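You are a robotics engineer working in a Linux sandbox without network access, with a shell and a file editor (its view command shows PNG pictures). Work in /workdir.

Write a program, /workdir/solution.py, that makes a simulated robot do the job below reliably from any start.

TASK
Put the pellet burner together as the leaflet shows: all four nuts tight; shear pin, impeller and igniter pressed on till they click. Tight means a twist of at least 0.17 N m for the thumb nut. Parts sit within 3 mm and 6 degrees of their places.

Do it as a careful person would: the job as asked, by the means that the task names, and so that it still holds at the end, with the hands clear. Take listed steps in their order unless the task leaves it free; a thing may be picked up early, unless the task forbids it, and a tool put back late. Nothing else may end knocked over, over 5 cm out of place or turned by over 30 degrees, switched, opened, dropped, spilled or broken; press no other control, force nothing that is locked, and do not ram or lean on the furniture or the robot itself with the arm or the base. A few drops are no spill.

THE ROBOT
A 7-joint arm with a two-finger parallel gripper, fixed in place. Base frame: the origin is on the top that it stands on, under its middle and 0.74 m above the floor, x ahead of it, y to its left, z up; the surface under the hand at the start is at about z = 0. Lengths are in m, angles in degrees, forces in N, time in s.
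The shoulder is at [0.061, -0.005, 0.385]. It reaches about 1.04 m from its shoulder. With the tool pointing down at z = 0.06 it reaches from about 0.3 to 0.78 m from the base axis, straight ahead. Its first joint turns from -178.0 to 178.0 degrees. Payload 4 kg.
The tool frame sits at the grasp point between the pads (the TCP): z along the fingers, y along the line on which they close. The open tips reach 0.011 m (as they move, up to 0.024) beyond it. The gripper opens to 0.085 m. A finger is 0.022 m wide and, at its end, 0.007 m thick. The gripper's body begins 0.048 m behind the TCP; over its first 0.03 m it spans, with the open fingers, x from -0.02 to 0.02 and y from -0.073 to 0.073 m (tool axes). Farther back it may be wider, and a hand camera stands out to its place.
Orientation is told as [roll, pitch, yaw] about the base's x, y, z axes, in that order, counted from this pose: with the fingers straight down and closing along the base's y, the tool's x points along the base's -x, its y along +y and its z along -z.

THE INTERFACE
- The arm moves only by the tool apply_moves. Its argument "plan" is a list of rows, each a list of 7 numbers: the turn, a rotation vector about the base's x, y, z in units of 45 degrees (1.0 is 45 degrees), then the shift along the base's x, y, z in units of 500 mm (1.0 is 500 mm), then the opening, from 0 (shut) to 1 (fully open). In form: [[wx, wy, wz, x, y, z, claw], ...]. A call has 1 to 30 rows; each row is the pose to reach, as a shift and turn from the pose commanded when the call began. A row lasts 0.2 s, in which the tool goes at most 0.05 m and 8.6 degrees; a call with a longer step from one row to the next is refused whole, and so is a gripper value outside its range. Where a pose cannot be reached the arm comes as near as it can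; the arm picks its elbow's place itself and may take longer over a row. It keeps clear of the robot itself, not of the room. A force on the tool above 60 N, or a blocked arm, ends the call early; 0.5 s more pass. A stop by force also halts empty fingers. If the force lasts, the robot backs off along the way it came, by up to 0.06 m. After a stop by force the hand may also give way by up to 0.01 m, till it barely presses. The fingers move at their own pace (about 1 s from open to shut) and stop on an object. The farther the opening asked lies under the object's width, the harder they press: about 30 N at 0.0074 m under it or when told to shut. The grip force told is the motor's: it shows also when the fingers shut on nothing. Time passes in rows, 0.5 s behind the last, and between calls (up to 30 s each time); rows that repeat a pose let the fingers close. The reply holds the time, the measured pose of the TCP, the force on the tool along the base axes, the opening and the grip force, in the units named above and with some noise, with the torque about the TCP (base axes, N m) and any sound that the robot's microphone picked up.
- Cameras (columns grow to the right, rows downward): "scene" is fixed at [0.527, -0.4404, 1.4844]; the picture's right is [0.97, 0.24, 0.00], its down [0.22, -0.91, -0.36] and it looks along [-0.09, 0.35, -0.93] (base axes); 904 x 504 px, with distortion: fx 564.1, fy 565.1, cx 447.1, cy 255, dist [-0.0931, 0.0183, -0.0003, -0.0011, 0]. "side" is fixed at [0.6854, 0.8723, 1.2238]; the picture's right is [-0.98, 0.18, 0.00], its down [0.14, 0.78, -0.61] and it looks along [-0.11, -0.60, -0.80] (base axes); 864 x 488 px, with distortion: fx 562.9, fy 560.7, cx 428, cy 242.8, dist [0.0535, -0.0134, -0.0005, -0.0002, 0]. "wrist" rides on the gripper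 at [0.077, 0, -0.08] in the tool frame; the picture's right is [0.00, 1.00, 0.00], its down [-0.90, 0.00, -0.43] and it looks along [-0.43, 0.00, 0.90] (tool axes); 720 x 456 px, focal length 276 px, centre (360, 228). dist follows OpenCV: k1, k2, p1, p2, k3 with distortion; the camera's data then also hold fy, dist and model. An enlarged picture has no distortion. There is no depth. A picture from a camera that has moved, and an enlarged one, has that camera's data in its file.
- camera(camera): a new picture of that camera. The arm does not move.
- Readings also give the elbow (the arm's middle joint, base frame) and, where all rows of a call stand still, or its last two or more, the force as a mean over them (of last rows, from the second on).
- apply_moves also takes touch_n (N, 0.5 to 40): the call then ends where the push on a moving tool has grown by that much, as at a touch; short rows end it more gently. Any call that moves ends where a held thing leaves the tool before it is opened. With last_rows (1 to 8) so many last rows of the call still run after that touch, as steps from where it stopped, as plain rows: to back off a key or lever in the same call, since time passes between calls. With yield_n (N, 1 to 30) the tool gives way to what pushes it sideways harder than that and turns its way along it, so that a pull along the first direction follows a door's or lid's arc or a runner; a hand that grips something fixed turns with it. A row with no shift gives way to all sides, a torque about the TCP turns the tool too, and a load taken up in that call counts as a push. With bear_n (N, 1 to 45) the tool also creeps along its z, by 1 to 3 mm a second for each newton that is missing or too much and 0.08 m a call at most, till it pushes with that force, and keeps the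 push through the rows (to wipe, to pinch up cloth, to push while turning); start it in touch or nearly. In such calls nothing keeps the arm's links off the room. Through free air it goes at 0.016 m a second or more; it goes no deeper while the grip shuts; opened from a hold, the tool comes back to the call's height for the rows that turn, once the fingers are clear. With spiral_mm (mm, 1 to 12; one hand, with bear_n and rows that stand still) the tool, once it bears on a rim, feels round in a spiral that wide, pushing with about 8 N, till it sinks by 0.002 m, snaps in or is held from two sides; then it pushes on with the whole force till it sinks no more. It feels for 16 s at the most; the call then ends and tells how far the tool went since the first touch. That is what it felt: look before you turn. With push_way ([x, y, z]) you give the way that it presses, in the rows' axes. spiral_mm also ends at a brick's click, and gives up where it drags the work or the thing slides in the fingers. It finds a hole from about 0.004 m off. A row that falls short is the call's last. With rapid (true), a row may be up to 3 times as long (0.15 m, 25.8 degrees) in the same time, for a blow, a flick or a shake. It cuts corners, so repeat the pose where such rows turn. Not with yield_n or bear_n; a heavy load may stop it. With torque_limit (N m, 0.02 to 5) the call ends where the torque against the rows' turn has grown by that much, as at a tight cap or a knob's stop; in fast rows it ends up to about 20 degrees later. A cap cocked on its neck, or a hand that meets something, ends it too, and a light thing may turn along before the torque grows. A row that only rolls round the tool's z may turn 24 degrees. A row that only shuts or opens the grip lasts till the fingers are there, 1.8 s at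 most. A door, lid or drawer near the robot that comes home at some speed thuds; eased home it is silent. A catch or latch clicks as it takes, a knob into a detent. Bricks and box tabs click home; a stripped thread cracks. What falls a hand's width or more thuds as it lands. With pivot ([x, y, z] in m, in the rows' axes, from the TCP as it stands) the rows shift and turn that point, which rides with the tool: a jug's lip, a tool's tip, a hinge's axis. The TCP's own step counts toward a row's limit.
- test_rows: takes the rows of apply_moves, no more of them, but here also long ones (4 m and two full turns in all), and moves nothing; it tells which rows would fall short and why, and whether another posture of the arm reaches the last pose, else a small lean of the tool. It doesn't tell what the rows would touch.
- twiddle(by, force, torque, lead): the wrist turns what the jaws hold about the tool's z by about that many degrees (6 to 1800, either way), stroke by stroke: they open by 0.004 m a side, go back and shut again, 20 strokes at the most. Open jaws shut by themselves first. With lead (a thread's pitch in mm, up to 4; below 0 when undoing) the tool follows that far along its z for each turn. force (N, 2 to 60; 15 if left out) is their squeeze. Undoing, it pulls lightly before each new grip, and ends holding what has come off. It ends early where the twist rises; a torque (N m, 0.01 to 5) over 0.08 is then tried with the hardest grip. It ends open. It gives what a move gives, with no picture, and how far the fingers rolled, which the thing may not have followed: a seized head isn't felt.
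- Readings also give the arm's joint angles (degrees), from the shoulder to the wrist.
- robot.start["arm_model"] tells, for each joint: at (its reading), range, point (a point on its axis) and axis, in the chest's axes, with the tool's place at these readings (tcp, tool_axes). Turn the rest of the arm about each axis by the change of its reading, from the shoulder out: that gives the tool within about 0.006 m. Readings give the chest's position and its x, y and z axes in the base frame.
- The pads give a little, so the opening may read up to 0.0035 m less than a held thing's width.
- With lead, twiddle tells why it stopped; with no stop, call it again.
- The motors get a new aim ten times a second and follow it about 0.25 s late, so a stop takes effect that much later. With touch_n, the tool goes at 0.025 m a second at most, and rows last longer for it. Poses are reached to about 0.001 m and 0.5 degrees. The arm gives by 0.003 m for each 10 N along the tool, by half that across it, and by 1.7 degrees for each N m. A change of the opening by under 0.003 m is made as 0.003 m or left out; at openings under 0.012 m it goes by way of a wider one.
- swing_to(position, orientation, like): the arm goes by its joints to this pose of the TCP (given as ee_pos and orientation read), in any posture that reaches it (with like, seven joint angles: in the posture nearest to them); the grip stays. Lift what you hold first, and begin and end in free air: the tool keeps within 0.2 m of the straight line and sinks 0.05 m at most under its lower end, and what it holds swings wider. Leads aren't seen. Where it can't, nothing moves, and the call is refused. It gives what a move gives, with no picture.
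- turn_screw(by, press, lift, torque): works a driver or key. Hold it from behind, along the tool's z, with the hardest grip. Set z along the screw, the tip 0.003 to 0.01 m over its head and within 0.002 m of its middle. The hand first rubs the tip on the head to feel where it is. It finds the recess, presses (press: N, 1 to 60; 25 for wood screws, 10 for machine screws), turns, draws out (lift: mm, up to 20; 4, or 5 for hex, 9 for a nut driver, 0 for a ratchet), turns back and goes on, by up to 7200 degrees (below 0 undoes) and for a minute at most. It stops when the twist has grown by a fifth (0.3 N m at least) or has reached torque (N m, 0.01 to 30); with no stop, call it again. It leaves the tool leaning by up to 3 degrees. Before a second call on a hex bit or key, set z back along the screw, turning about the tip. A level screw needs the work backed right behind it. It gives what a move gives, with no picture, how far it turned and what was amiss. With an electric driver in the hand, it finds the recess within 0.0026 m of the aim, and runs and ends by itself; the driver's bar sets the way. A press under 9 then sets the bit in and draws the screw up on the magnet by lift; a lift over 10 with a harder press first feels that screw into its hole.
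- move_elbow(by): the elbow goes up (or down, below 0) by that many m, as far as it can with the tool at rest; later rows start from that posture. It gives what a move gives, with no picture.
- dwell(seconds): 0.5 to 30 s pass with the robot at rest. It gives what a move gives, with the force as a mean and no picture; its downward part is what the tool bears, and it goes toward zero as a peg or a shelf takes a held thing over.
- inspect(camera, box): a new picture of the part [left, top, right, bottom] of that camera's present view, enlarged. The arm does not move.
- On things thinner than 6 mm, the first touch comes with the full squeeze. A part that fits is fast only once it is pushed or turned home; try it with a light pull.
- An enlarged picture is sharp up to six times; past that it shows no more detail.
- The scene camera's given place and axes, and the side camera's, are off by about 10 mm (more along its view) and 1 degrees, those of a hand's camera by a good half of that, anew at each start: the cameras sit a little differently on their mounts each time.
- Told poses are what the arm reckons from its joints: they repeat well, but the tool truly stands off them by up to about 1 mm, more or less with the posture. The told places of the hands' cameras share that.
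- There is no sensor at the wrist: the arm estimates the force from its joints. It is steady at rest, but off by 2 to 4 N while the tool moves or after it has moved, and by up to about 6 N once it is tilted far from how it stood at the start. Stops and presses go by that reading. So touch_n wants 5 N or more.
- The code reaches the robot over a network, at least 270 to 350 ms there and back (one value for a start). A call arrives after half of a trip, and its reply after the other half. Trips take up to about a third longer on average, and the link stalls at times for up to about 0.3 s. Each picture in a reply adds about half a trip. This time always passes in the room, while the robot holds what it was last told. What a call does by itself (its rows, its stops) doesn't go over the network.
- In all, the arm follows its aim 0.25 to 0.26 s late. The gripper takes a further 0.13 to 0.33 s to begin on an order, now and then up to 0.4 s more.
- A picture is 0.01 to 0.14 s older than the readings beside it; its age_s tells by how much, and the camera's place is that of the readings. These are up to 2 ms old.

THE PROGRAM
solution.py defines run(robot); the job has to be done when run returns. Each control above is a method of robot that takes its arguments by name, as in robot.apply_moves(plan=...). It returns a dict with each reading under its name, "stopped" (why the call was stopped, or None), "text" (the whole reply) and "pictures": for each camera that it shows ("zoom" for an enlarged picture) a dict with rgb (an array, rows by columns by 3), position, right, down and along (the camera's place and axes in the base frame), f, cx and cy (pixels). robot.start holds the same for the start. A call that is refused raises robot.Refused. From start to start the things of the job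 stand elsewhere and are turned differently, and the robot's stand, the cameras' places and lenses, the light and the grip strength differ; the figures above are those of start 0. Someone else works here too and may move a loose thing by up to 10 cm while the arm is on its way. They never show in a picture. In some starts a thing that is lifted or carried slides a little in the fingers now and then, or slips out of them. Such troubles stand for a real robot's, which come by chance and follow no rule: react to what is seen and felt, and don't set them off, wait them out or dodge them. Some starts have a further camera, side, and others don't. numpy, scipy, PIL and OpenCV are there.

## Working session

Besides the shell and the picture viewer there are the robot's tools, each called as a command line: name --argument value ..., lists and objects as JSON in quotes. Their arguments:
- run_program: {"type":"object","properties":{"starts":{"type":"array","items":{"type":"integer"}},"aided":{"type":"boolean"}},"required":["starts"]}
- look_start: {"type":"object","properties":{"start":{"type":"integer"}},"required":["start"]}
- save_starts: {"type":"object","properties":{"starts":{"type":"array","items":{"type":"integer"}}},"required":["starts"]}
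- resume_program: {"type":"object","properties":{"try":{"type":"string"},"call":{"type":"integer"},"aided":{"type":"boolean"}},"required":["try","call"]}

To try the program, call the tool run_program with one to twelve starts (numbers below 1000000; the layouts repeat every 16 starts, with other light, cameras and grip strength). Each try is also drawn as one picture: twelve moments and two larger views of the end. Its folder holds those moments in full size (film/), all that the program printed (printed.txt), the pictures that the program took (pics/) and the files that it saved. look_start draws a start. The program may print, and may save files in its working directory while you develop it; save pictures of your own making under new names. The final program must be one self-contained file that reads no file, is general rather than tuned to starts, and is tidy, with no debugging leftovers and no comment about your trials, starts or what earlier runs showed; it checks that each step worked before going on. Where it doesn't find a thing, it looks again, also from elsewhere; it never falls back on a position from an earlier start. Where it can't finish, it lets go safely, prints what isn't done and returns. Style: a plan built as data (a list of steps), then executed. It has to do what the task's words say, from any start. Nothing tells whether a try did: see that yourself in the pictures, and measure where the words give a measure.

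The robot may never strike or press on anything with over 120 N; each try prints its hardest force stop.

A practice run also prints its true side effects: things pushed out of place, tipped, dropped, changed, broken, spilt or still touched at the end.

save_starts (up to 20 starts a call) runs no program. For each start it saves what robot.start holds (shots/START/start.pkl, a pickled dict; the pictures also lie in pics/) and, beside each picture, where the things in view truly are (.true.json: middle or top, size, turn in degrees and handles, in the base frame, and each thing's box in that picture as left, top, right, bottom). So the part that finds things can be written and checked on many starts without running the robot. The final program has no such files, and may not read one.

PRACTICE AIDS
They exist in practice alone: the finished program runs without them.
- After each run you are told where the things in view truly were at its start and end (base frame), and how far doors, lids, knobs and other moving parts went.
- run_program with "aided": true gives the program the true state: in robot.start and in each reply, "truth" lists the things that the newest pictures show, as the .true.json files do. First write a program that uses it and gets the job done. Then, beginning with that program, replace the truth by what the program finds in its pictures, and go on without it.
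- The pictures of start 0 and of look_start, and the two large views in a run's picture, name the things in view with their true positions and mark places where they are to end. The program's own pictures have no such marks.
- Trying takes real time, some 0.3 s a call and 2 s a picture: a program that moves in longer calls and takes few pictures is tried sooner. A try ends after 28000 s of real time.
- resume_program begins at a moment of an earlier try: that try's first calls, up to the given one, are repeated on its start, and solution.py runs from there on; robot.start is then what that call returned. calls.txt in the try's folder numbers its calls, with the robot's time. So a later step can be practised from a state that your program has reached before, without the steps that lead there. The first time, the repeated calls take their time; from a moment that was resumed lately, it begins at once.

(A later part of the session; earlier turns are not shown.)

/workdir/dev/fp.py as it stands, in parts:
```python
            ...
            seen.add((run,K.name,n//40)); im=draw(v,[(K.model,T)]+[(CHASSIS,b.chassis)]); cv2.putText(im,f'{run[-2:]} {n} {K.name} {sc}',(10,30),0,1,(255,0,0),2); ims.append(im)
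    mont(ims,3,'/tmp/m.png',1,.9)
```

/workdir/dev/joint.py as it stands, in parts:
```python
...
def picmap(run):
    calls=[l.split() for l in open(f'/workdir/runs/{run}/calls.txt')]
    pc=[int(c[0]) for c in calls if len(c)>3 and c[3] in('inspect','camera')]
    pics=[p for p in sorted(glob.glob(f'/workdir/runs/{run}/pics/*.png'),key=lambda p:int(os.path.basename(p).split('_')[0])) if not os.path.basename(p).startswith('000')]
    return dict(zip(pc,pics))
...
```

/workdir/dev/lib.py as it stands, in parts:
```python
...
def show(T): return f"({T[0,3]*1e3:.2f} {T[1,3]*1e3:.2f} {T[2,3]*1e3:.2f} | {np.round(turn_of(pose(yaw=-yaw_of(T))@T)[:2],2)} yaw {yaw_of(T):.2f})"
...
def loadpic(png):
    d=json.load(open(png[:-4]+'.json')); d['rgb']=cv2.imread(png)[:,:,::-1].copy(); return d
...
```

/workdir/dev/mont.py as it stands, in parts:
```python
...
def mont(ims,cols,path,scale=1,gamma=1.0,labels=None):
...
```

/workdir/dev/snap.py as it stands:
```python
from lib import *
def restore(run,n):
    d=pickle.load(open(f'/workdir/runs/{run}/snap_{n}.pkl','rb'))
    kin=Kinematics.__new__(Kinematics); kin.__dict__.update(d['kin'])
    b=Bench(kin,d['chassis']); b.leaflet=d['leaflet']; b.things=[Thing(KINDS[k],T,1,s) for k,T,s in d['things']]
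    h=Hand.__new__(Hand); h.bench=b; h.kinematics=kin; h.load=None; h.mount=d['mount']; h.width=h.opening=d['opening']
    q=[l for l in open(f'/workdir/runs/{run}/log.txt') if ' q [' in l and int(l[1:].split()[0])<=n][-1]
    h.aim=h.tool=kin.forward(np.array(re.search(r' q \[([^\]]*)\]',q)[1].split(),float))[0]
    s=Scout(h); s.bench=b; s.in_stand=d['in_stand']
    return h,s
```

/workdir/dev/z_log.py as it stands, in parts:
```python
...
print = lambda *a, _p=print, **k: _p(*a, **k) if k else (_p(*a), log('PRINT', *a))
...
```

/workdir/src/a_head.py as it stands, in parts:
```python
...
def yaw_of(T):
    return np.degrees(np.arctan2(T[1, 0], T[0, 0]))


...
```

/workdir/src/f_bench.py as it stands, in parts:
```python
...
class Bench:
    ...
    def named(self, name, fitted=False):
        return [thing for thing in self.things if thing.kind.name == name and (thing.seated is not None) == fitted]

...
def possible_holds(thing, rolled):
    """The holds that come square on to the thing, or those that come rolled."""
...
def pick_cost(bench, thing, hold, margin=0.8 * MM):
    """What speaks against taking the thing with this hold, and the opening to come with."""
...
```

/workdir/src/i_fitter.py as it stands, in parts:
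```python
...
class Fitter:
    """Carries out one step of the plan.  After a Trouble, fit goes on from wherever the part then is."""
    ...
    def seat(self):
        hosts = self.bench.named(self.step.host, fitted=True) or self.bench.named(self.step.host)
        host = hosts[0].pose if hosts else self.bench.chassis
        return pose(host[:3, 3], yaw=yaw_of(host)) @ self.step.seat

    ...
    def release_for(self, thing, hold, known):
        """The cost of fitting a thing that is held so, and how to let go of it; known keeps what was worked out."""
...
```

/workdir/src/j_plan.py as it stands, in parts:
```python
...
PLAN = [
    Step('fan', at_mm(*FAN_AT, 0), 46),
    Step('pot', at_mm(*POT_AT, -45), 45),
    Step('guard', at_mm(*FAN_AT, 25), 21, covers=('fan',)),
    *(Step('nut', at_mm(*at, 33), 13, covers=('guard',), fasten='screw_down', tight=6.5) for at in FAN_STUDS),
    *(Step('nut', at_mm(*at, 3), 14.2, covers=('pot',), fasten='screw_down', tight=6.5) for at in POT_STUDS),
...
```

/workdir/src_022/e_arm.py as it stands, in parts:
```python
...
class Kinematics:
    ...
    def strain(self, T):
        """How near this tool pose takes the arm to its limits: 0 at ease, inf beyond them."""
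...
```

View /workdir/runs/024_start68/film.png

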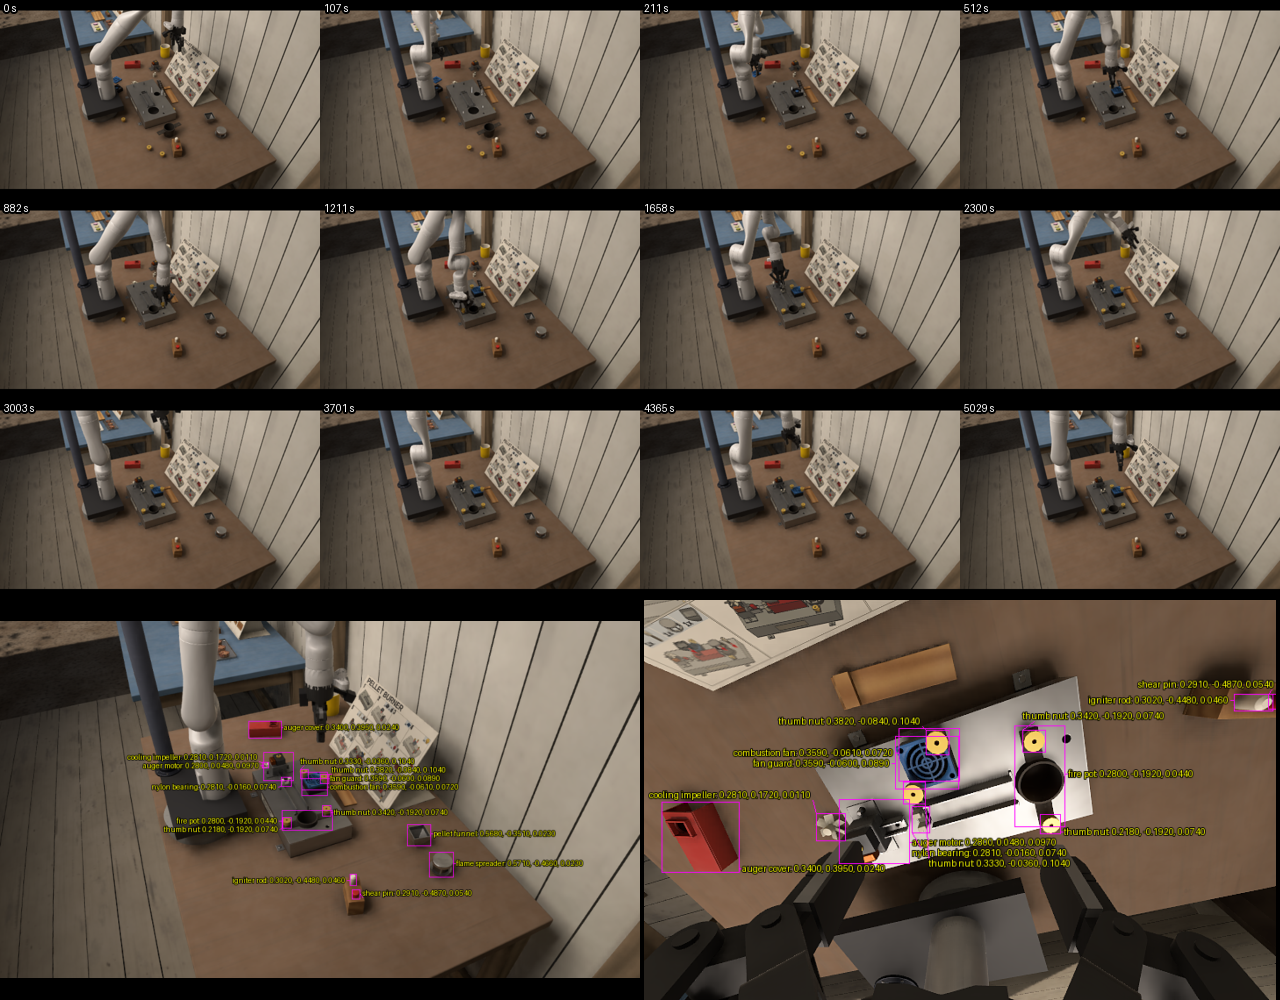

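```bash
cd /workdir && awk -F'[][ ]' '$2>=716 && $2<=812' runs/024_start68/log.txt | cut -c1-260; sed -n 1,5p dev/pano.py; grep -n "def picmap" -A12 dev/pano.py
```

```text
[716 1489s] check sits motor 1.06 (-145.3 -17.4 0.3 | [ 0.3 -0.2] 0.0) d[ 0.06 -0.26  0.16] r[-0.2  -0.34  0.  ]  
[716 1489s] FIT auger snap 716
[716 1489s] choose == auger hold (94.3 5.4 30.5 | [ 3.8  9.3 -0.3] 112.3) w 26 cost 1.1 open 40 cpu 2
[717 1493s]    . apply_moves 2  p [284.7  64.8 186.8] F [-2. -0. -1.] Mz 0.00 w 53.4 g 0 q [ 13  20  -1 136  -3  32 -12]  
[718 1495s]    . swing_to   p [440.4  48.3 186.6] F [-1. -1. -0.] Mz 0.22 w 53.4 g 0 q [  6  30  -1 113   0  39   6]  
[719 1497s]    . apply_moves 2  p [438.9  49.1 140. ] F [-1.  0.  0.] Mz 0.09 w 53.4 g 0 q [  5  36  -1 115  -1  31   7]  
[720 1498s]    . apply_moves 1  p [439.9  49.2 104.7] F [-0. -1. -0.] Mz 0.09 w 53.4 g 0 q [  6  41  -1 116  -1  26   6]  
[721 1499s]    . apply_moves 1  p [439.6  49.2 104.6] F [ 0. -1. -0.] Mz 0.08 w 40.6 g 0 q [  6  41  -1 116  -1  26   6]  mean force: [0.06, -1.29, -0.45]
[722 1499s] refit auger 1.13 (420.4 -43.1 14.1 | [15.3  0. ] 80.2) d[ 0.31 -0.   -0.03] r[0.37 2.32 0.03]  
[723 1502s]    . apply_moves 1  p [443.   48.9  89.3] F [-0. -1. -0.] Mz -0.04 w 40.6 g 0 q [  5  44  -1 113  -1  28   7]  
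[724 1504s]    . apply_moves 9 {'touch_n': 6.0} p [438.2  49.6  44.8] F [ 0. -0.  2.] Mz 0.02 w 40.6 g 0 q [  5  50  -1 114  -1  21   7]  
[725 1506s]    . apply_moves 1  p [438.4  49.5  45.1] F [ 1. -1.  2.] Mz 0.01 w 26.1 g 34 q [  5  50  -1 114  -1  21   7]  mean force: [0.5, -0.57, 2.17]
[726 1508s]    . apply_moves 11 {'touch_n': 16.0} p [438.   49.1  79.7] F [-0. -1. -1.] Mz 0.07 w 0.0 g 23 q [  5  45  -2 114  -1  26   7] STOP stopped in row 8: the held thing left the tool; the commanded pose is now the measured one
[726 1508s] PRINT auger: the auger did not come up
[727 1510s]    . apply_moves 1  p [438.1  49.1  79.6] F [-0. -1. -1.] Mz 0.09 w 35.9 g 0 q [  5  45  -2 114  -1  26   7]  mean force: [-0.22, -1.3, -0.84]
[728 1511s]    . apply_moves 3  p [441.5  48.5 119.6] F [ 1.  1. -0.] Mz 0.02 w 35.9 g 0 q [  5  40  -2 113  -1  32   7]  
[729 1511s] refit auger 0.52 (420.0 -43.1 48.9 | [15.3 -0. ] 80.2) d[0. 0. 0.] r[0. 0. 0.]  
[730 1514s]    . apply_moves 1  p [441.8  48.  129.9] F [ 0.  0. -1.] Mz 0.02 w 35.9 g 0 q [  5  38  -2 113  -1  34   7]  
[731 1516s]    . swing_to   p [457.7  39.5 256.9] F [ 0. -1. -1.] Mz 0.08 w 35.9 g 0 q [  7  16   1 120   0  31   1]  
[732 1518s]    . apply_moves 1  p [459.   39.2 255.5] F [ 0. -1.  1.] Mz 0.14 w 35.9 g 0 q [  6  17   1 120  -1  31   2]  
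[733 1520s]    . apply_moves 1  p [459.   38.9 255.6] F [ 0. -1.  1.] Mz 0.13 w 85.0 g 0 q [  6  17   1 120  -1  31   2]  mean force: [0.03, -0.74, 0.99]
[737 1520s] refit rest 1.16 (467.4 -41.2 -0.5 | [ 0.4 -0.3] -94.7) d[1.08 0.52 0.92] r[-0.38 -2.52 -0.51]  
[737 1520s] look_round [433.84  37.06  48.94] cpu 9
[737 1520s] FIT bearing snap 737
[738 1520s] check sits bearing 1.03 (-64.0 -17.5 -0.0 | [-0.1 -0.2] -179.5) d[ 0.05  0.35 -0.07] r[ 0.19 -0.17  0.  ]  
[738 1520s] FIT motor snap 738
[739 1520s] check sits motor 1.03 (-145.4 -18.1 -0.8 | [ 0.3 -0.4] 0.3) d[-0.56 -0.21 -0.98] r[-0.41 -0.38  0.  ]  
[739 1520s] FIT auger snap 739
[739 1520s] choose == auger hold (95.0 0.0 31.0 | [0. 0.] 112.0) w 26 cost 1.1 open 40 cpu 2
[740 1536s]    . swing_to   p [429.7  55.4 117. ] F [-1.  0.  1.] Mz 0.10 w 85.0 g 0 q [ 10  37   1 121   2  21   2]  
[741 1537s]    . apply_moves 1  p [430.   54.1 106.3] F [-0. -0. -0.] Mz 0.10 w 85.0 g 0 q [ 10  39   1 121   2  20   2]  
[742 1539s]    . apply_moves 1  p [429.8  54.1 106.3] F [-0. -0. -0.] Mz 0.10 w 40.2 g 0 q [ 10  39   1 121   2  20   2]  mean force: [-0.1, -0.26, -0.18]
[743 1539s] refit auger 1.17 (416.3 -41.1 14.5 | [-13.2   0.1] 80.9) d[-0.6  -0.29 -2.16] r[ -0.92 -12.29  -0.08]  
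[743 1539s] PRINT auger: the auger needs another hold
[743 1539s] FIT auger snap 743
[743 1539s] choose == auger hold (96.0 -8.0 29.9 | [ -5.7 -13.9  -0.7] 112.7) w 26 cost 1.1 open 40 cpu 4
[744 1545s]    . apply_moves 1  p [433.5  52.8 105.7] F [-0. -1. -0.] Mz 0.15 w 40.2 g 0 q [  6  40  -1 118   1  24   4]  
[745 1546s]    . apply_moves 1  p [433.8  52.8 105.6] F [-0. -1. -0.] Mz 0.13 w 40.2 g 0 q [  6  40  -1 118   1  24   4]  mean force: [-0.49, -1.32, -0.33]
[746 1546s] refit auger 1.16 (416.3 -41.2 14.3 | [-13.2   0.1] 80.9) d[-0.05 -0.09 -0.19] r[ 0.03 -0.03 -0.  ]  
[747 1548s]    . apply_moves 1  p [433.4  53.1  90.5] F [-2.  0.  0.] Mz 0.17 w 40.2 g 0 q [  7  42  -1 118   1  21   4]  
[748 1551s]    . apply_moves 10 {'touch_n': 6.0} p [432.3  53.1  45.1] F [ 0. -1.  0.] Mz 0.12 w 40.2 g 0 q [  7  49  -1 118   2  15   4]  
[749 1553s]    . apply_moves 1  p [432.2  53.2  45.2] F [ 0. -1.  0.] Mz 0.12 w 26.1 g 34 q [  7  49  -1 118   2  15   4]  mean force: [0.33, -1.25, 0.14]
[750 1556s]    . apply_moves 11 {'touch_n': 16.0} p [432.4  53.5  98.7] F [-1. -0. -3.] Mz -0.04 w 26.1 g 34 q [  7  41  -1 118   1  22   4]  
[751 1556s] gauge d[0.34 0.19 0.58] r[ 0.14  0.43 -0.07] m [0.68 0.74]  
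[752 1560s]    . apply_moves 11 {'touch_n': 16.0} p [432.   53.1 150.9] F [-1. -1. -1.] Mz 0.05 w 26.1 g 34 q [  5  34  -3 117   3  31   2]  
[753 1562s]    . apply_moves 1  p [432.5  52.6 173.8] F [-1. -1. -2.] Mz 0.04 w 26.1 g 34 q [  5  31  -4 116   2  35   3]  
[754 1565s]    . swing_to   p [371.7 294.4 170.7] F [-0. -2. -3.] Mz -0.04 w 26.1 g 34 q [ 40  38  -1 102  -6  47  -5]  
[755 1568s]    . swing_to   p [129.9 476.7 173. ] F [ 0. -1. -2.] Mz 0.10 w 26.1 g 34 q [ 75  46   0  86 -12  60 -16]  
[756 1569s]    . apply_moves 2  p [130.5 478.1 103.4] F [-1. -2. -3.] Mz 0.05 w 26.1 g 34 q [ 74  53  -1  87 -13  52 -14]  
[757 1570s]    . apply_moves 1  p [130.1 477.6  68.7] F [ 2. -1. -2.] Mz -0.14 w 25.4 g 34 q [ 74  56  -1  87 -13  49 -13]  
[758 1573s]    . apply_moves 10 {'touch_n': 6.0} p [130.3 477.8  46.8] F [ 1. -2. -2.] Mz -0.09 w 25.4 g 34 q [ 74  59  -1  87 -13  47 -13] STOP stopped in row 10: touch
[758 1573s] sink by 28.0 -> -61.7 off [-107.7   368.64] 
[759 1574s]    . apply_moves 1  p [130.  477.3  47. ] F [ 1. -2.  1.] Mz -0.05 w 36.3 g 0 q [ 74  59  -1  87 -13  46 -13]  mean force: [1.08, -1.58, 0.15]
[760 1576s]    . apply_moves 4  p [142.2 484.   95.2] F [-1. -0. -0.] Mz -0.03 w 36.7 g 0 q [ 73  54  -1  85 -12  53 -13]  
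[761 1576s] refit auger 1.17 (175.8 391.7 14.0 | [-17.2  -0.2] 122.5) d[4.07 2.01 0.62] r[  9.05 -14.62   2.44]  
[761 1576s] lay_aside  cpu 2
[761 1576s] choose == auger hold (95.7 -5.4 30.5 | [-3.8 -9.3 -0.3] 112.3) w 26 cost 1.3 open 40 cpu 2
[762 1583s]    . apply_moves 8  p [141.2 483.9 413. ] F [-0. -1. -1.] Mz -0.08 w 36.7 g 0 q [ 74  34   0  60 -10  97 -22]  
[762 1583s] REFUSED swing_to it found no way there; nothing moved
[763 1585s]    . swing_to   p [125.7 475.2 409.9] F [-0.  0.  0.] Mz 0.03 w 36.7 g 0 q [ 82  26   2  72  -3  86 -28]  
[763 1585s] REFUSED swing_to it found no way there; nothing moved
[764 1586s]    . swing_to   p [118.5 470.6 410.5] F [-1.  1. -0.] Mz 0.12 w 36.7 g 0 q [ 85  23   2  77   1  80 -30]  
[764 1586s] REFUSED swing_to it found no way there; nothing moved
[765 1588s]    . apply_moves 1  p [114.7 465.5 412.2] F [-2. -1. -1.] Mz 0.18 w 36.7 g 0 q [ 78  20 -12  82  10  74 -38]  
[766 1591s]    . apply_moves 7  p [114.4 466.  139.3] F [-2. -0.  0.] Mz 0.16 w 36.7 g 0 q [ 82  40  -6 106  19  31 -49]  
[767 1592s]    . apply_moves 1  p [114.4 465.4 104.3] F [-0. -1. -0.] Mz 0.05 w 36.7 g 0 q [ 84  44  -4 107  20  26 -51]  
[768 1593s]    . apply_moves 1  p [114.8 465.2 104.2] F [-1. -1. -1.] Mz 0.05 w 40.6 g 0 q [ 84  44  -4 107  20  26 -51]  mean force: [-0.69, -1.15, -0.85]
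[769 1593s] refit auger 1.11 (175.2 391.6 14.3 | [-14.5   0.1] 122.7) d[-0.56 -0.11  0.27] r[-1.64  2.12  0.18]  
[770 1595s]    . apply_moves 1  p [117.9 468.5  90. ] F [-2. -1.  0.] Mz 0.20 w 41.0 g 0 q [ 81  47  -7 104  19  27 -48]  
[771 1598s]    . apply_moves 10 {'touch_n': 6.0} p [121.2 470.7  45.3] F [-1.  0.  0.] Mz 0.09 w 40.6 g 0 q [ 82  53  -5 104  20  22 -49]  
[772 1600s]    . apply_moves 1  p [121.  470.6  45.3] F [-1.  0.  0.] Mz 0.07 w 26.1 g 34 q [ 82  53  -5 104  20  22 -49]  mean force: [-1.3, -0.05, 0.23]
[773 1603s]    . apply_moves 11 {'touch_n': 16.0} p [121.3 470.3  98.2] F [-1. -1. -3.] Mz 0.04 w 26.1 g 34 q [ 80  46  -7 104  19  28 -47]  
[774 1603s] gauge d[0.37 0.18 0.2 ] r[ 0.19 -0.12 -0.07] m [0.73 0.75]  
[775 1607s]    . apply_moves 2  p [121.6 471.  143.6] F [-2. -1. -3.] Mz 0.01 w 26.1 g 34 q [ 79  41  -9 103  17  35 -45]  
[776 1612s]    . swing_to   p [115.2 456.7 143.3] F [-1.  0. -1.] Mz 0.01 w 26.1 g 34 q [85 45 -2 94  9 50 48]  
[777 1614s]    . apply_moves 1  p [115.3 457.1 104.5] F [-0. -1. -2.] Mz 0.02 w 26.1 g 34 q [85 49 -2 95 10 45 48]  
[778 1615s]    . apply_moves 1  p [115.9 457.9  69.5] F [-1. -1. -2.] Mz 0.02 w 26.1 g 34 q [85 53 -2 95 11 41 47]  
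[779 1618s]    . apply_moves 10 {'touch_n': 6.0} p [115.5 457.1  45.5] F [-1. -2. -3.] Mz 0.07 w 26.1 g 34 q [86 56 -1 94 10 39 47] STOP stopped in row 10: touch
[779 1618s] sink by 28.0 -> -64.1 off [-78.21 478.72] 
[780 1619s]    . apply_moves 1  p [115.4 457.5  45.4] F [-1. -2. -1.] Mz 0.07 w 35.9 g 0 q [86 56 -1 94 10 39 47]  mean force: [-0.78, -1.92, -1.43]
[781 1621s]    . apply_moves 4  p [111.4 464.6  94.6] F [ 0. -1.  0.] Mz -0.02 w 35.9 g 0 q [86 50 -2 93 10 45 48]  
[782 1621s] refit auger 1.19 (203.2 497.6 13.8 | [-15.4  -0.1] -150.2) d[ 1.69 -3.17  0.48] r[13.27  7.79 -0.25]  
[782 1621s] lay_aside  cpu 3
[782 1621s] choose == auger hold (14.7 -1.9 18.5 | [  6.5 -24.8   1.4] -2.8) w 12 cost 15.3 open 27 cpu 5
[783 1629s]    . apply_moves 3  p [111.1 464.9 194.8] F [-0. -2. -0.] Mz 0.05 w 35.9 g 0 q [85 41 -4 90  9 58 49]  
[784 1633s]    . swing_to   p [218.4 492.5 193.9] F [-1.  0.  2.] Mz 0.01 w 35.9 g 0 q [ 61  52   1  71 -22  76 -19]  
[785 1635s]    . apply_moves 2  p [217.5 492.1 121.6] F [ 0. -0.  0.] Mz -0.04 w 35.9 g 0 q [ 60  59   0  72 -22  69 -17]  
[786 1636s]    . apply_moves 1  p [218.  492.7  86.5] F [ 0. -1.  0.] Mz 0.09 w 35.9 g 0 q [ 60  62   0  72 -22  66 -16]  
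[787 1637s]    . apply_moves 1  p [217.7 492.3  86.3] F [ 0. -2.  0.] Mz 0.05 w 27.3 g 0 q [ 60  62   0  72 -22  66 -16]  mean force: [-0.06, -1.9, -0.02]
[788 1637s] refit auger 0.99 (202.9 497.4 13.7 | [-14.5  -0.1] -150.2) d[-0.25 -0.15 -0.16] r[-0.78 -0.52  0.05]  
[789 1639s]    . apply_moves 1  p [209.3 491.6  72.5] F [-1.  1. -0.] Mz 0.03 w 27.3 g 0 q [ 62  63   0  73 -22  64 -16]  
[790 1642s]    . apply_moves 9 {'touch_n': 6.0} p [190.3 487.4  32.1] F [ 1. -0. -0.] Mz -0.02 w 27.3 g 0 q [ 62  66  -1  75 -23  58 -16]  
[791 1644s]    . apply_moves 1  p [190.5 487.6  32.3] F [ 1. -0. -0.] Mz -0.05 w 12.1 g 34 q [ 62  66  -1  75 -23  58 -16]  mean force: [0.65, -0.22, -0.28]
[792 1647s]    . apply_moves 11 {'touch_n': 16.0} p [190.4 487.6  85.5] F [-0.  1. -4.] Mz -0.06 w 12.1 g 33 q [ 63  60   0  77 -22  62 -18]  
[793 1647s] gauge d[-0.25  0.1  -0.31] r[ 0.04  0.99 -0.06] m [0.63 0.57]  
[794 1650s]    . apply_moves 4  p [190.9 487.6 223.5] F [-1.  1. -2.] Mz 0.07 w 12.1 g 34 q [ 63  48   0  74 -20  77 -23]  
[795 1654s]    . swing_to   p [279.6   7.8 224.1] F [ 2.  3. -3.] Mz -0.10 w 12.1 g 34 q [ 32  17   0 137  31  44  32]  
[796 1655s]    . apply_moves 2  p [278.    5.8 157.4] F [ 0. -0. -1.] Mz 0.00 w 12.1 g 33 q [ 37  31   5 141  42  30  17]  
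[797 1658s]    . apply_moves 1 {'touch_n': 9.0} p [278.9   7.4 125.3] F [ 0. -0. -2.] Mz -0.11 w 12.1 g 34 q [ 40  38  10 142  48  22  10] STOP stopped in row 1: touch
[797 1658s] PRINT auger: a move was stopped: stopped in row 1: the force on the tool changed by as much as was asked; the commanded pose now lies on the row's line, as far along as the tool got
[798 1661s]    . apply_moves 11 {'touch_n': 16.0} p [278.3   5.9 178.2] F [ 0.  0. -4.] Mz 0.04 w 12.1 g 34 q [ 34  26   2 140  38  35  22]  
[799 1664s]    . apply_moves 2 {'touch_n': 9.0} p [279.1   6.2 124.1] F [-1. -1. -2.] Mz -0.04 w 12.1 g 34 q [ 40  38  10 142  49  21  10] STOP stopped in row 2: touch
[799 1664s] PRINT auger: a move was stopped: stopped in row 2: the force on the tool changed by as much as was asked; the commanded pose now lies on the row's line, as far along as the tool got
[800 1668s]    . apply_moves 11 {'touch_n': 16.0} p [278.7   6.  177.7] F [-0. -1. -3.] Mz -0.09 w 12.1 g 34 q [ 34  26   2 140  39  34  21]  
[801 1671s]    . apply_moves 4  p [278.4   6.  352. ] F [ 2. -0. -4.] Mz -0.10 w 12.1 g 34 q [ 28   0  -4 124  23  72  47]  
[802 1676s]    . swing_to   p [ 99.9 525.6 351. ] F [-0.  0. -4.] Mz 0.03 w 12.1 g 34 q [ 87  56   1  33   1 117   4]  
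[803 1678s]    . apply_moves 6  p [100.4 526.6  92.7] F [-1.  0. -2.] Mz 0.04 w 12.1 g 34 q [87 69  1 52  0 85  4]  
[804 1680s]    . apply_moves 1  p [100.2 527.6  57.6] F [ 0. -1. -4.] Mz -0.03 w 12.1 g 34 q [87 73  1 51  0 82  3]  
[805 1683s]    . apply_moves 10 {'touch_n': 6.0} p [100.7 527.2  29.9] F [-0. -0. -2.] Mz 0.16 w 12.1 g 33 q [87 76  1 50  0 81  3]  
[805 1683s] sink by 28.0 -> -67.1 off [-178.28  520.31] 
[806 1684s]    . apply_moves 1  p [100.7 527.9  31.7] F [-1. -1.  2.] Mz 0.15 w 22.2 g 0 q [87 75  1 50  0 81  3]  mean force: [-0.65, -0.53, -0.03]
[807 1687s]    . apply_moves 4  p [100.  549.2  74.2] F [ 1. -1. -1.] Mz -0.10 w 22.2 g 0 q [87 75  1 42  0 89  3]  heard: thud, thud, thud
[808 1687s] refit auger 0.02 (101.1 541.5 13.3 | [0. 0.] -90.0) d[0. 0. 0.] r[0. 0. 0.]  
[809 1690s]    . apply_moves 2  p [100.4 548.9 132.1] F [ 0. -0. -1.] Mz -0.02 w 22.2 g 0 q [87 70  1 43  1 93  3]  
[810 1694s]    . swing_to   p [102.8 485.4 256.7] F [-1. -2.  2.] Mz 0.17 w 22.2 g 0 q [ 84  26  -1 105   1  37  -1]  
[811 1695s]    . apply_moves 1  p [102.3 484.5 255.7] F [-2. -1.  2.] Mz 0.17 w 22.2 g 0 q [ 84  26  -1 104   1  38   0]  
[812 1697s]    . apply_moves 1  p [102.6 484.6 256.5] F [-1. -1.  2.] Mz 0.09 w 85.0 g 0 q [ 84  26  -1 104   1  38   0]  mean force: [-1.3, -1.06, 1.67]
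import sys; sys.path.insert(0,'/workdir/dev')
from joint import *
def widths(run):
    return {int(l[1:].split()[0]):float(re.search(r" w (\S+)",l)[1])*1e-3 for l in open(f"/workdir/runs/{run}/log.txt") if " q [" in l}
def width_at(W,k): return W[max(n for n in W if n<=k)]
```

```bash
cd /workdir && ls runs/024_start68/ | head -50 | tr '\n' ' '; ls runs/024_start68/film; sed -n '793,815p' runs/024_start68/calls.txt | cut -c1-150; cat > /tmp/a.py <<'E'
import sys; sys.path.insert(0,'/workdir/dev')
from fp import *
run='024_start68'; pm=picmap(run); ims=[]
for n in (751,774,788,793,808):
    im=loadpic(pm[n])['rgb']; cv2.putText(im,str(n),(10,30),0,1,(255,0,0),2); ims.append(im)
f=sorted(glob.glob(f'/workdir/runs/{run}/film/*'))
print(f)
im=cv2.imread([x for x in f if '06' in os.path.basename(x)][0])[:,:,::-1]; ims.append(cv2.resize(im[100:330,250:613],(720,456)))
mont(ims,3,'/tmp/m.png',1,.8)
E
cd dev && python /tmp/a.py
```

```text
calls.txt film film.png log.txt pics printed.txt snap_1013.pkl snap_115.pkl snap_1151.pkl snap_1269.pkl snap_1398.pkl snap_1537.pkl snap_1680.pkl snap_1787.pkl snap_1910.pkl snap_2032.pkl snap_272.pkl snap_410.pkl snap_50.pkl snap_559.pkl snap_669.pkl snap_695.pkl snap_71.pkl snap_716.pkl snap_737.pkl snap_738.pkl snap_739.pkl snap_743.pkl snap_92.pkl solution.py 00_0s.png
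01_107s.png
02_211s.png
03_512s.png
04_882s.png
05_1211s.png
06_1658s.png
07_2300s.png
08_3003s.png
09_3701s.png
10_4365s.png
11_5029s.png
793 1647.2 s inspect
794 1649.5 s apply_moves
795 1653.9 s swing_to
796 1655.2 s apply_moves
797 1657.7 s apply_moves
798 1660.9 s apply_moves
799 1664.4 s apply_moves
800 1667.5 s apply_moves
801 1670.9 s apply_moves
802 1676.0 s swing_to
803 1678.0 s apply_moves
804 1679.8 s apply_moves
805 1682.8 s apply_moves
806 1684.2 s apply_moves
807 1686.7 s apply_moves
808 1687.0 s inspect
809 1689.8 s apply_moves
810 1693.6 s swing_to
811 1694.7 s apply_moves
812 1696.8 s apply_moves
813 1697.1 s inspect
814 1697.6 s inspect
815 1698.2 s inspect
['/workdir/runs/024_start68/film/00_0s.png', '/workdir/runs/024_start68/film/01_107s.png', '/workdir/runs/024_start68/film/02_211s.png', '/workdir/runs/024_start68/film/03_512s.png', '/workdir/runs/024_start68/film/04_882s.png', '/workdir/runs/024_start68/film/05_1211s.png', '/workdir/runs/024_start68/film/06_1658s.png', '/workdir/runs/024_start68/film/07_2300s.png', '/workdir/runs/024_start68/film/08_3003s.png', '/workdir/runs/024_start68/film/09_3701s.png', '/workdir/runs/024_start68/film/10_4365s.png', '/workdir/runs/024_start68/film/11_5029s.png']
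```

View /tmp/m.png

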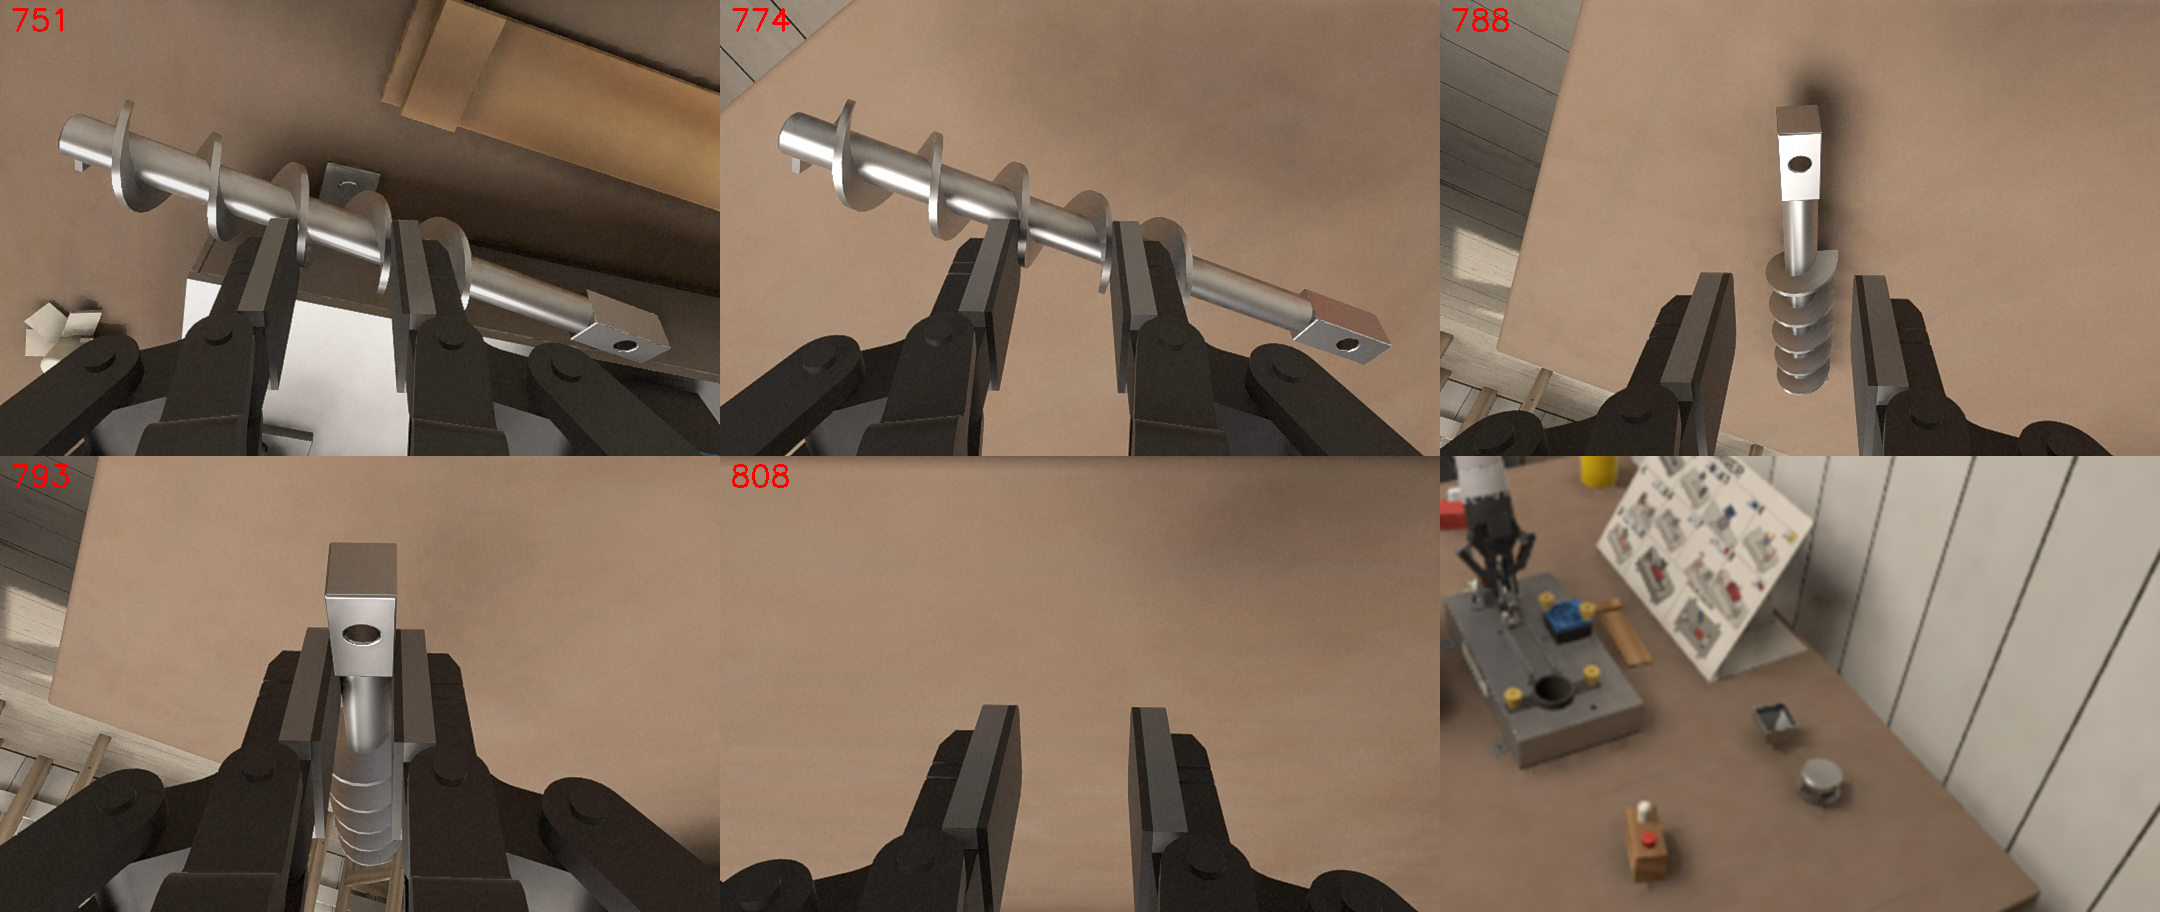

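```bash
cd /workdir && python - <<'E'
import cv2
im=cv2.imread('runs/024_start68/film/06_1658s.png'); print(im.shape)
h,w=im.shape[:2]
c=im[int(.2*h):int(.62*h),int(.33*w):int(.62*w)]
c=cv2.resize(c,None,fx=6,fy=6,interpolation=cv2.INTER_CUBIC); c=(255*(c/255.)**.7).astype('uint8'); cv2.imwrite('/tmp/m.png',c)
E
cat > /tmp/b.py <<'E'
import sys; sys.path.insert(0,'/workdir/dev')
from fp import *
run='024_start68'; h,s=restore(run,743); b=s.bench
f=Fitter(s,[x for x in PLAN if x.part=='auger'][0]); th=b.named('auger')[0]
print(show(th.pose))
known={}
for hold in sorted(possible_holds(th,False),key=lambda h:h.cost):
    if hold.width<0.02: continue
    c,rel=f.release_for(th,hold,known); p=pick_cost(b,th,hold)[0]
    tl=[b.kinematics.strain(f.seat()@a@hold.tool) for a in th.kind.alike]
    print(f"x {hold.tool[0,3]*1e3:.0f} roll {np.degrees(np.arctan2(hold.tool[1,2],-hold.tool[2,2])):.0f} yaw {yaw_of(hold.tool):.0f} cost {hold.cost:.1f} seat {c:.1f} {rel and rel.drop} pick {p:.1f} strain {np.round(tl,1)}")
E
cd dev && python /tmp/b.py | head -70
```

```text
(400, 640, 3)
(416.31 -41.09 14.52 | [-13.22   0.13] yaw 80.89)
x 96 roll 15 yaw -67 cost 1.1 seat inf None pick 0.0 strain [inf inf]
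x 96 roll 15 yaw 113 cost 1.1 seat inf None pick inf strain [inf inf]
x 96 roll 10 yaw -68 cost 1.1 seat inf None pick 1.7 strain [inf inf]
x 96 roll 10 yaw 112 cost 1.1 seat inf None pick inf strain [inf inf]
x 96 roll 20 yaw -67 cost 1.3 seat inf None pick 0.0 strain [inf inf]
x 96 roll 20 yaw 113 cost 1.3 seat inf None pick inf strain [inf inf]
x 95 roll 5 yaw -68 cost 1.3 seat inf None pick inf strain [inf inf]
x 95 roll 5 yaw 112 cost 1.3 seat inf None pick inf strain [inf inf]
x 97 roll 25 yaw 114 cost 1.5 seat inf None pick 9.6 strain [inf inf]
x 97 roll 25 yaw -66 cost 1.5 seat inf None pick 0.0 strain [inf inf]
x 95 roll 0 yaw -68 cost 1.6 seat inf None pick inf strain [inf inf]
x 95 roll 0 yaw 112 cost 1.6 seat inf None pick inf strain [inf inf]
x 97 roll 30 yaw -65 cost 1.7 seat inf None pick 0.0 strain [inf inf]
x 97 roll 30 yaw 115 cost 1.7 seat inf None pick 7.5 strain [inf inf]
x 95 roll -5 yaw -68 cost 1.8 seat 2.4 4 pick inf strain [2.1 inf]
x 95 roll -5 yaw 112 cost 1.8 seat 0.9 0 pick inf strain [0.6 inf]
x 97 roll 35 yaw -64 cost 1.9 seat inf None pick 1.2 strain [inf inf]
x 97 roll 35 yaw 116 cost 1.9 seat inf None pick 6.2 strain [inf inf]
x 94 roll -10 yaw -68 cost 2.0 seat 2.2 4 pick inf strain [1.7 inf]
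x 94 roll -10 yaw 112 cost 2.0 seat 0.7 4 pick inf strain [0.1 inf]
x 98 roll 40 yaw -62 cost 2.1 seat inf None pick inf strain [inf inf]
x 98 roll 40 yaw 118 cost 2.1 seat inf None pick 6.2 strain [inf inf]
x 94 roll -15 yaw -67 cost 2.2 seat 2.4 4 pick inf strain [1.7 inf]
x 94 roll -15 yaw 113 cost 2.2 seat 0.8 4 pick inf strain [0.1 inf]
x 98 roll 45 yaw -60 cost 2.3 seat inf None pick 2.7 strain [inf inf]
x 98 roll 45 yaw 120 cost 2.3 seat inf None pick 7.7 strain [inf inf]
x 94 roll -20 yaw -67 cost 2.4 seat 2.7 6 pick inf strain [1.8 inf]
x 94 roll -20 yaw 113 cost 2.4 seat 1.0 6 pick inf strain [0.1 inf]
x 98 roll 50 yaw -58 cost 2.5 seat inf None pick inf strain [inf inf]
x 98 roll 50 yaw 122 cost 2.5 seat inf None pick inf strain [inf inf]
x 93 roll -25 yaw 114 cost 2.6 seat 1.2 8 pick inf strain [0.1 inf]
x 93 roll -25 yaw -66 cost 2.6 seat 3.0 8 pick inf strain [1.8 inf]
x 99 roll 55 yaw 125 cost 2.7 seat inf None pick inf strain [inf inf]
x 99 roll 55 yaw -55 cost 2.7 seat inf None pick inf strain [inf inf]
x 93 roll -30 yaw 115 cost 2.8 seat 1.5 10 pick inf strain [0.1 inf]
x 93 roll -30 yaw -65 cost 2.8 seat 3.3 10 pick inf strain [1.9 inf]
x 99 roll 60 yaw 129 cost 2.9 seat inf None pick inf strain [inf inf]
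x 99 roll 60 yaw -51 cost 2.9 seat inf None pick inf strain [inf inf]
x 93 roll -35 yaw 116 cost 3.0 seat 1.8 12 pick inf strain [0.1 inf]
x 93 roll -35 yaw -64 cost 3.0 seat 3.6 12 pick inf strain [1.9 inf]
x 99 roll 65 yaw 134 cost 3.2 seat inf None pick inf strain [inf inf]
x 99 roll 65 yaw -46 cost 3.2 seat inf None pick inf strain [inf inf]
x 92 roll -40 yaw 118 cost 3.2 seat 2.1 14 pick inf strain [0.1 inf]
x 92 roll -40 yaw -62 cost 3.2 seat 3.9 14 pick inf strain [1.9 inf]
```

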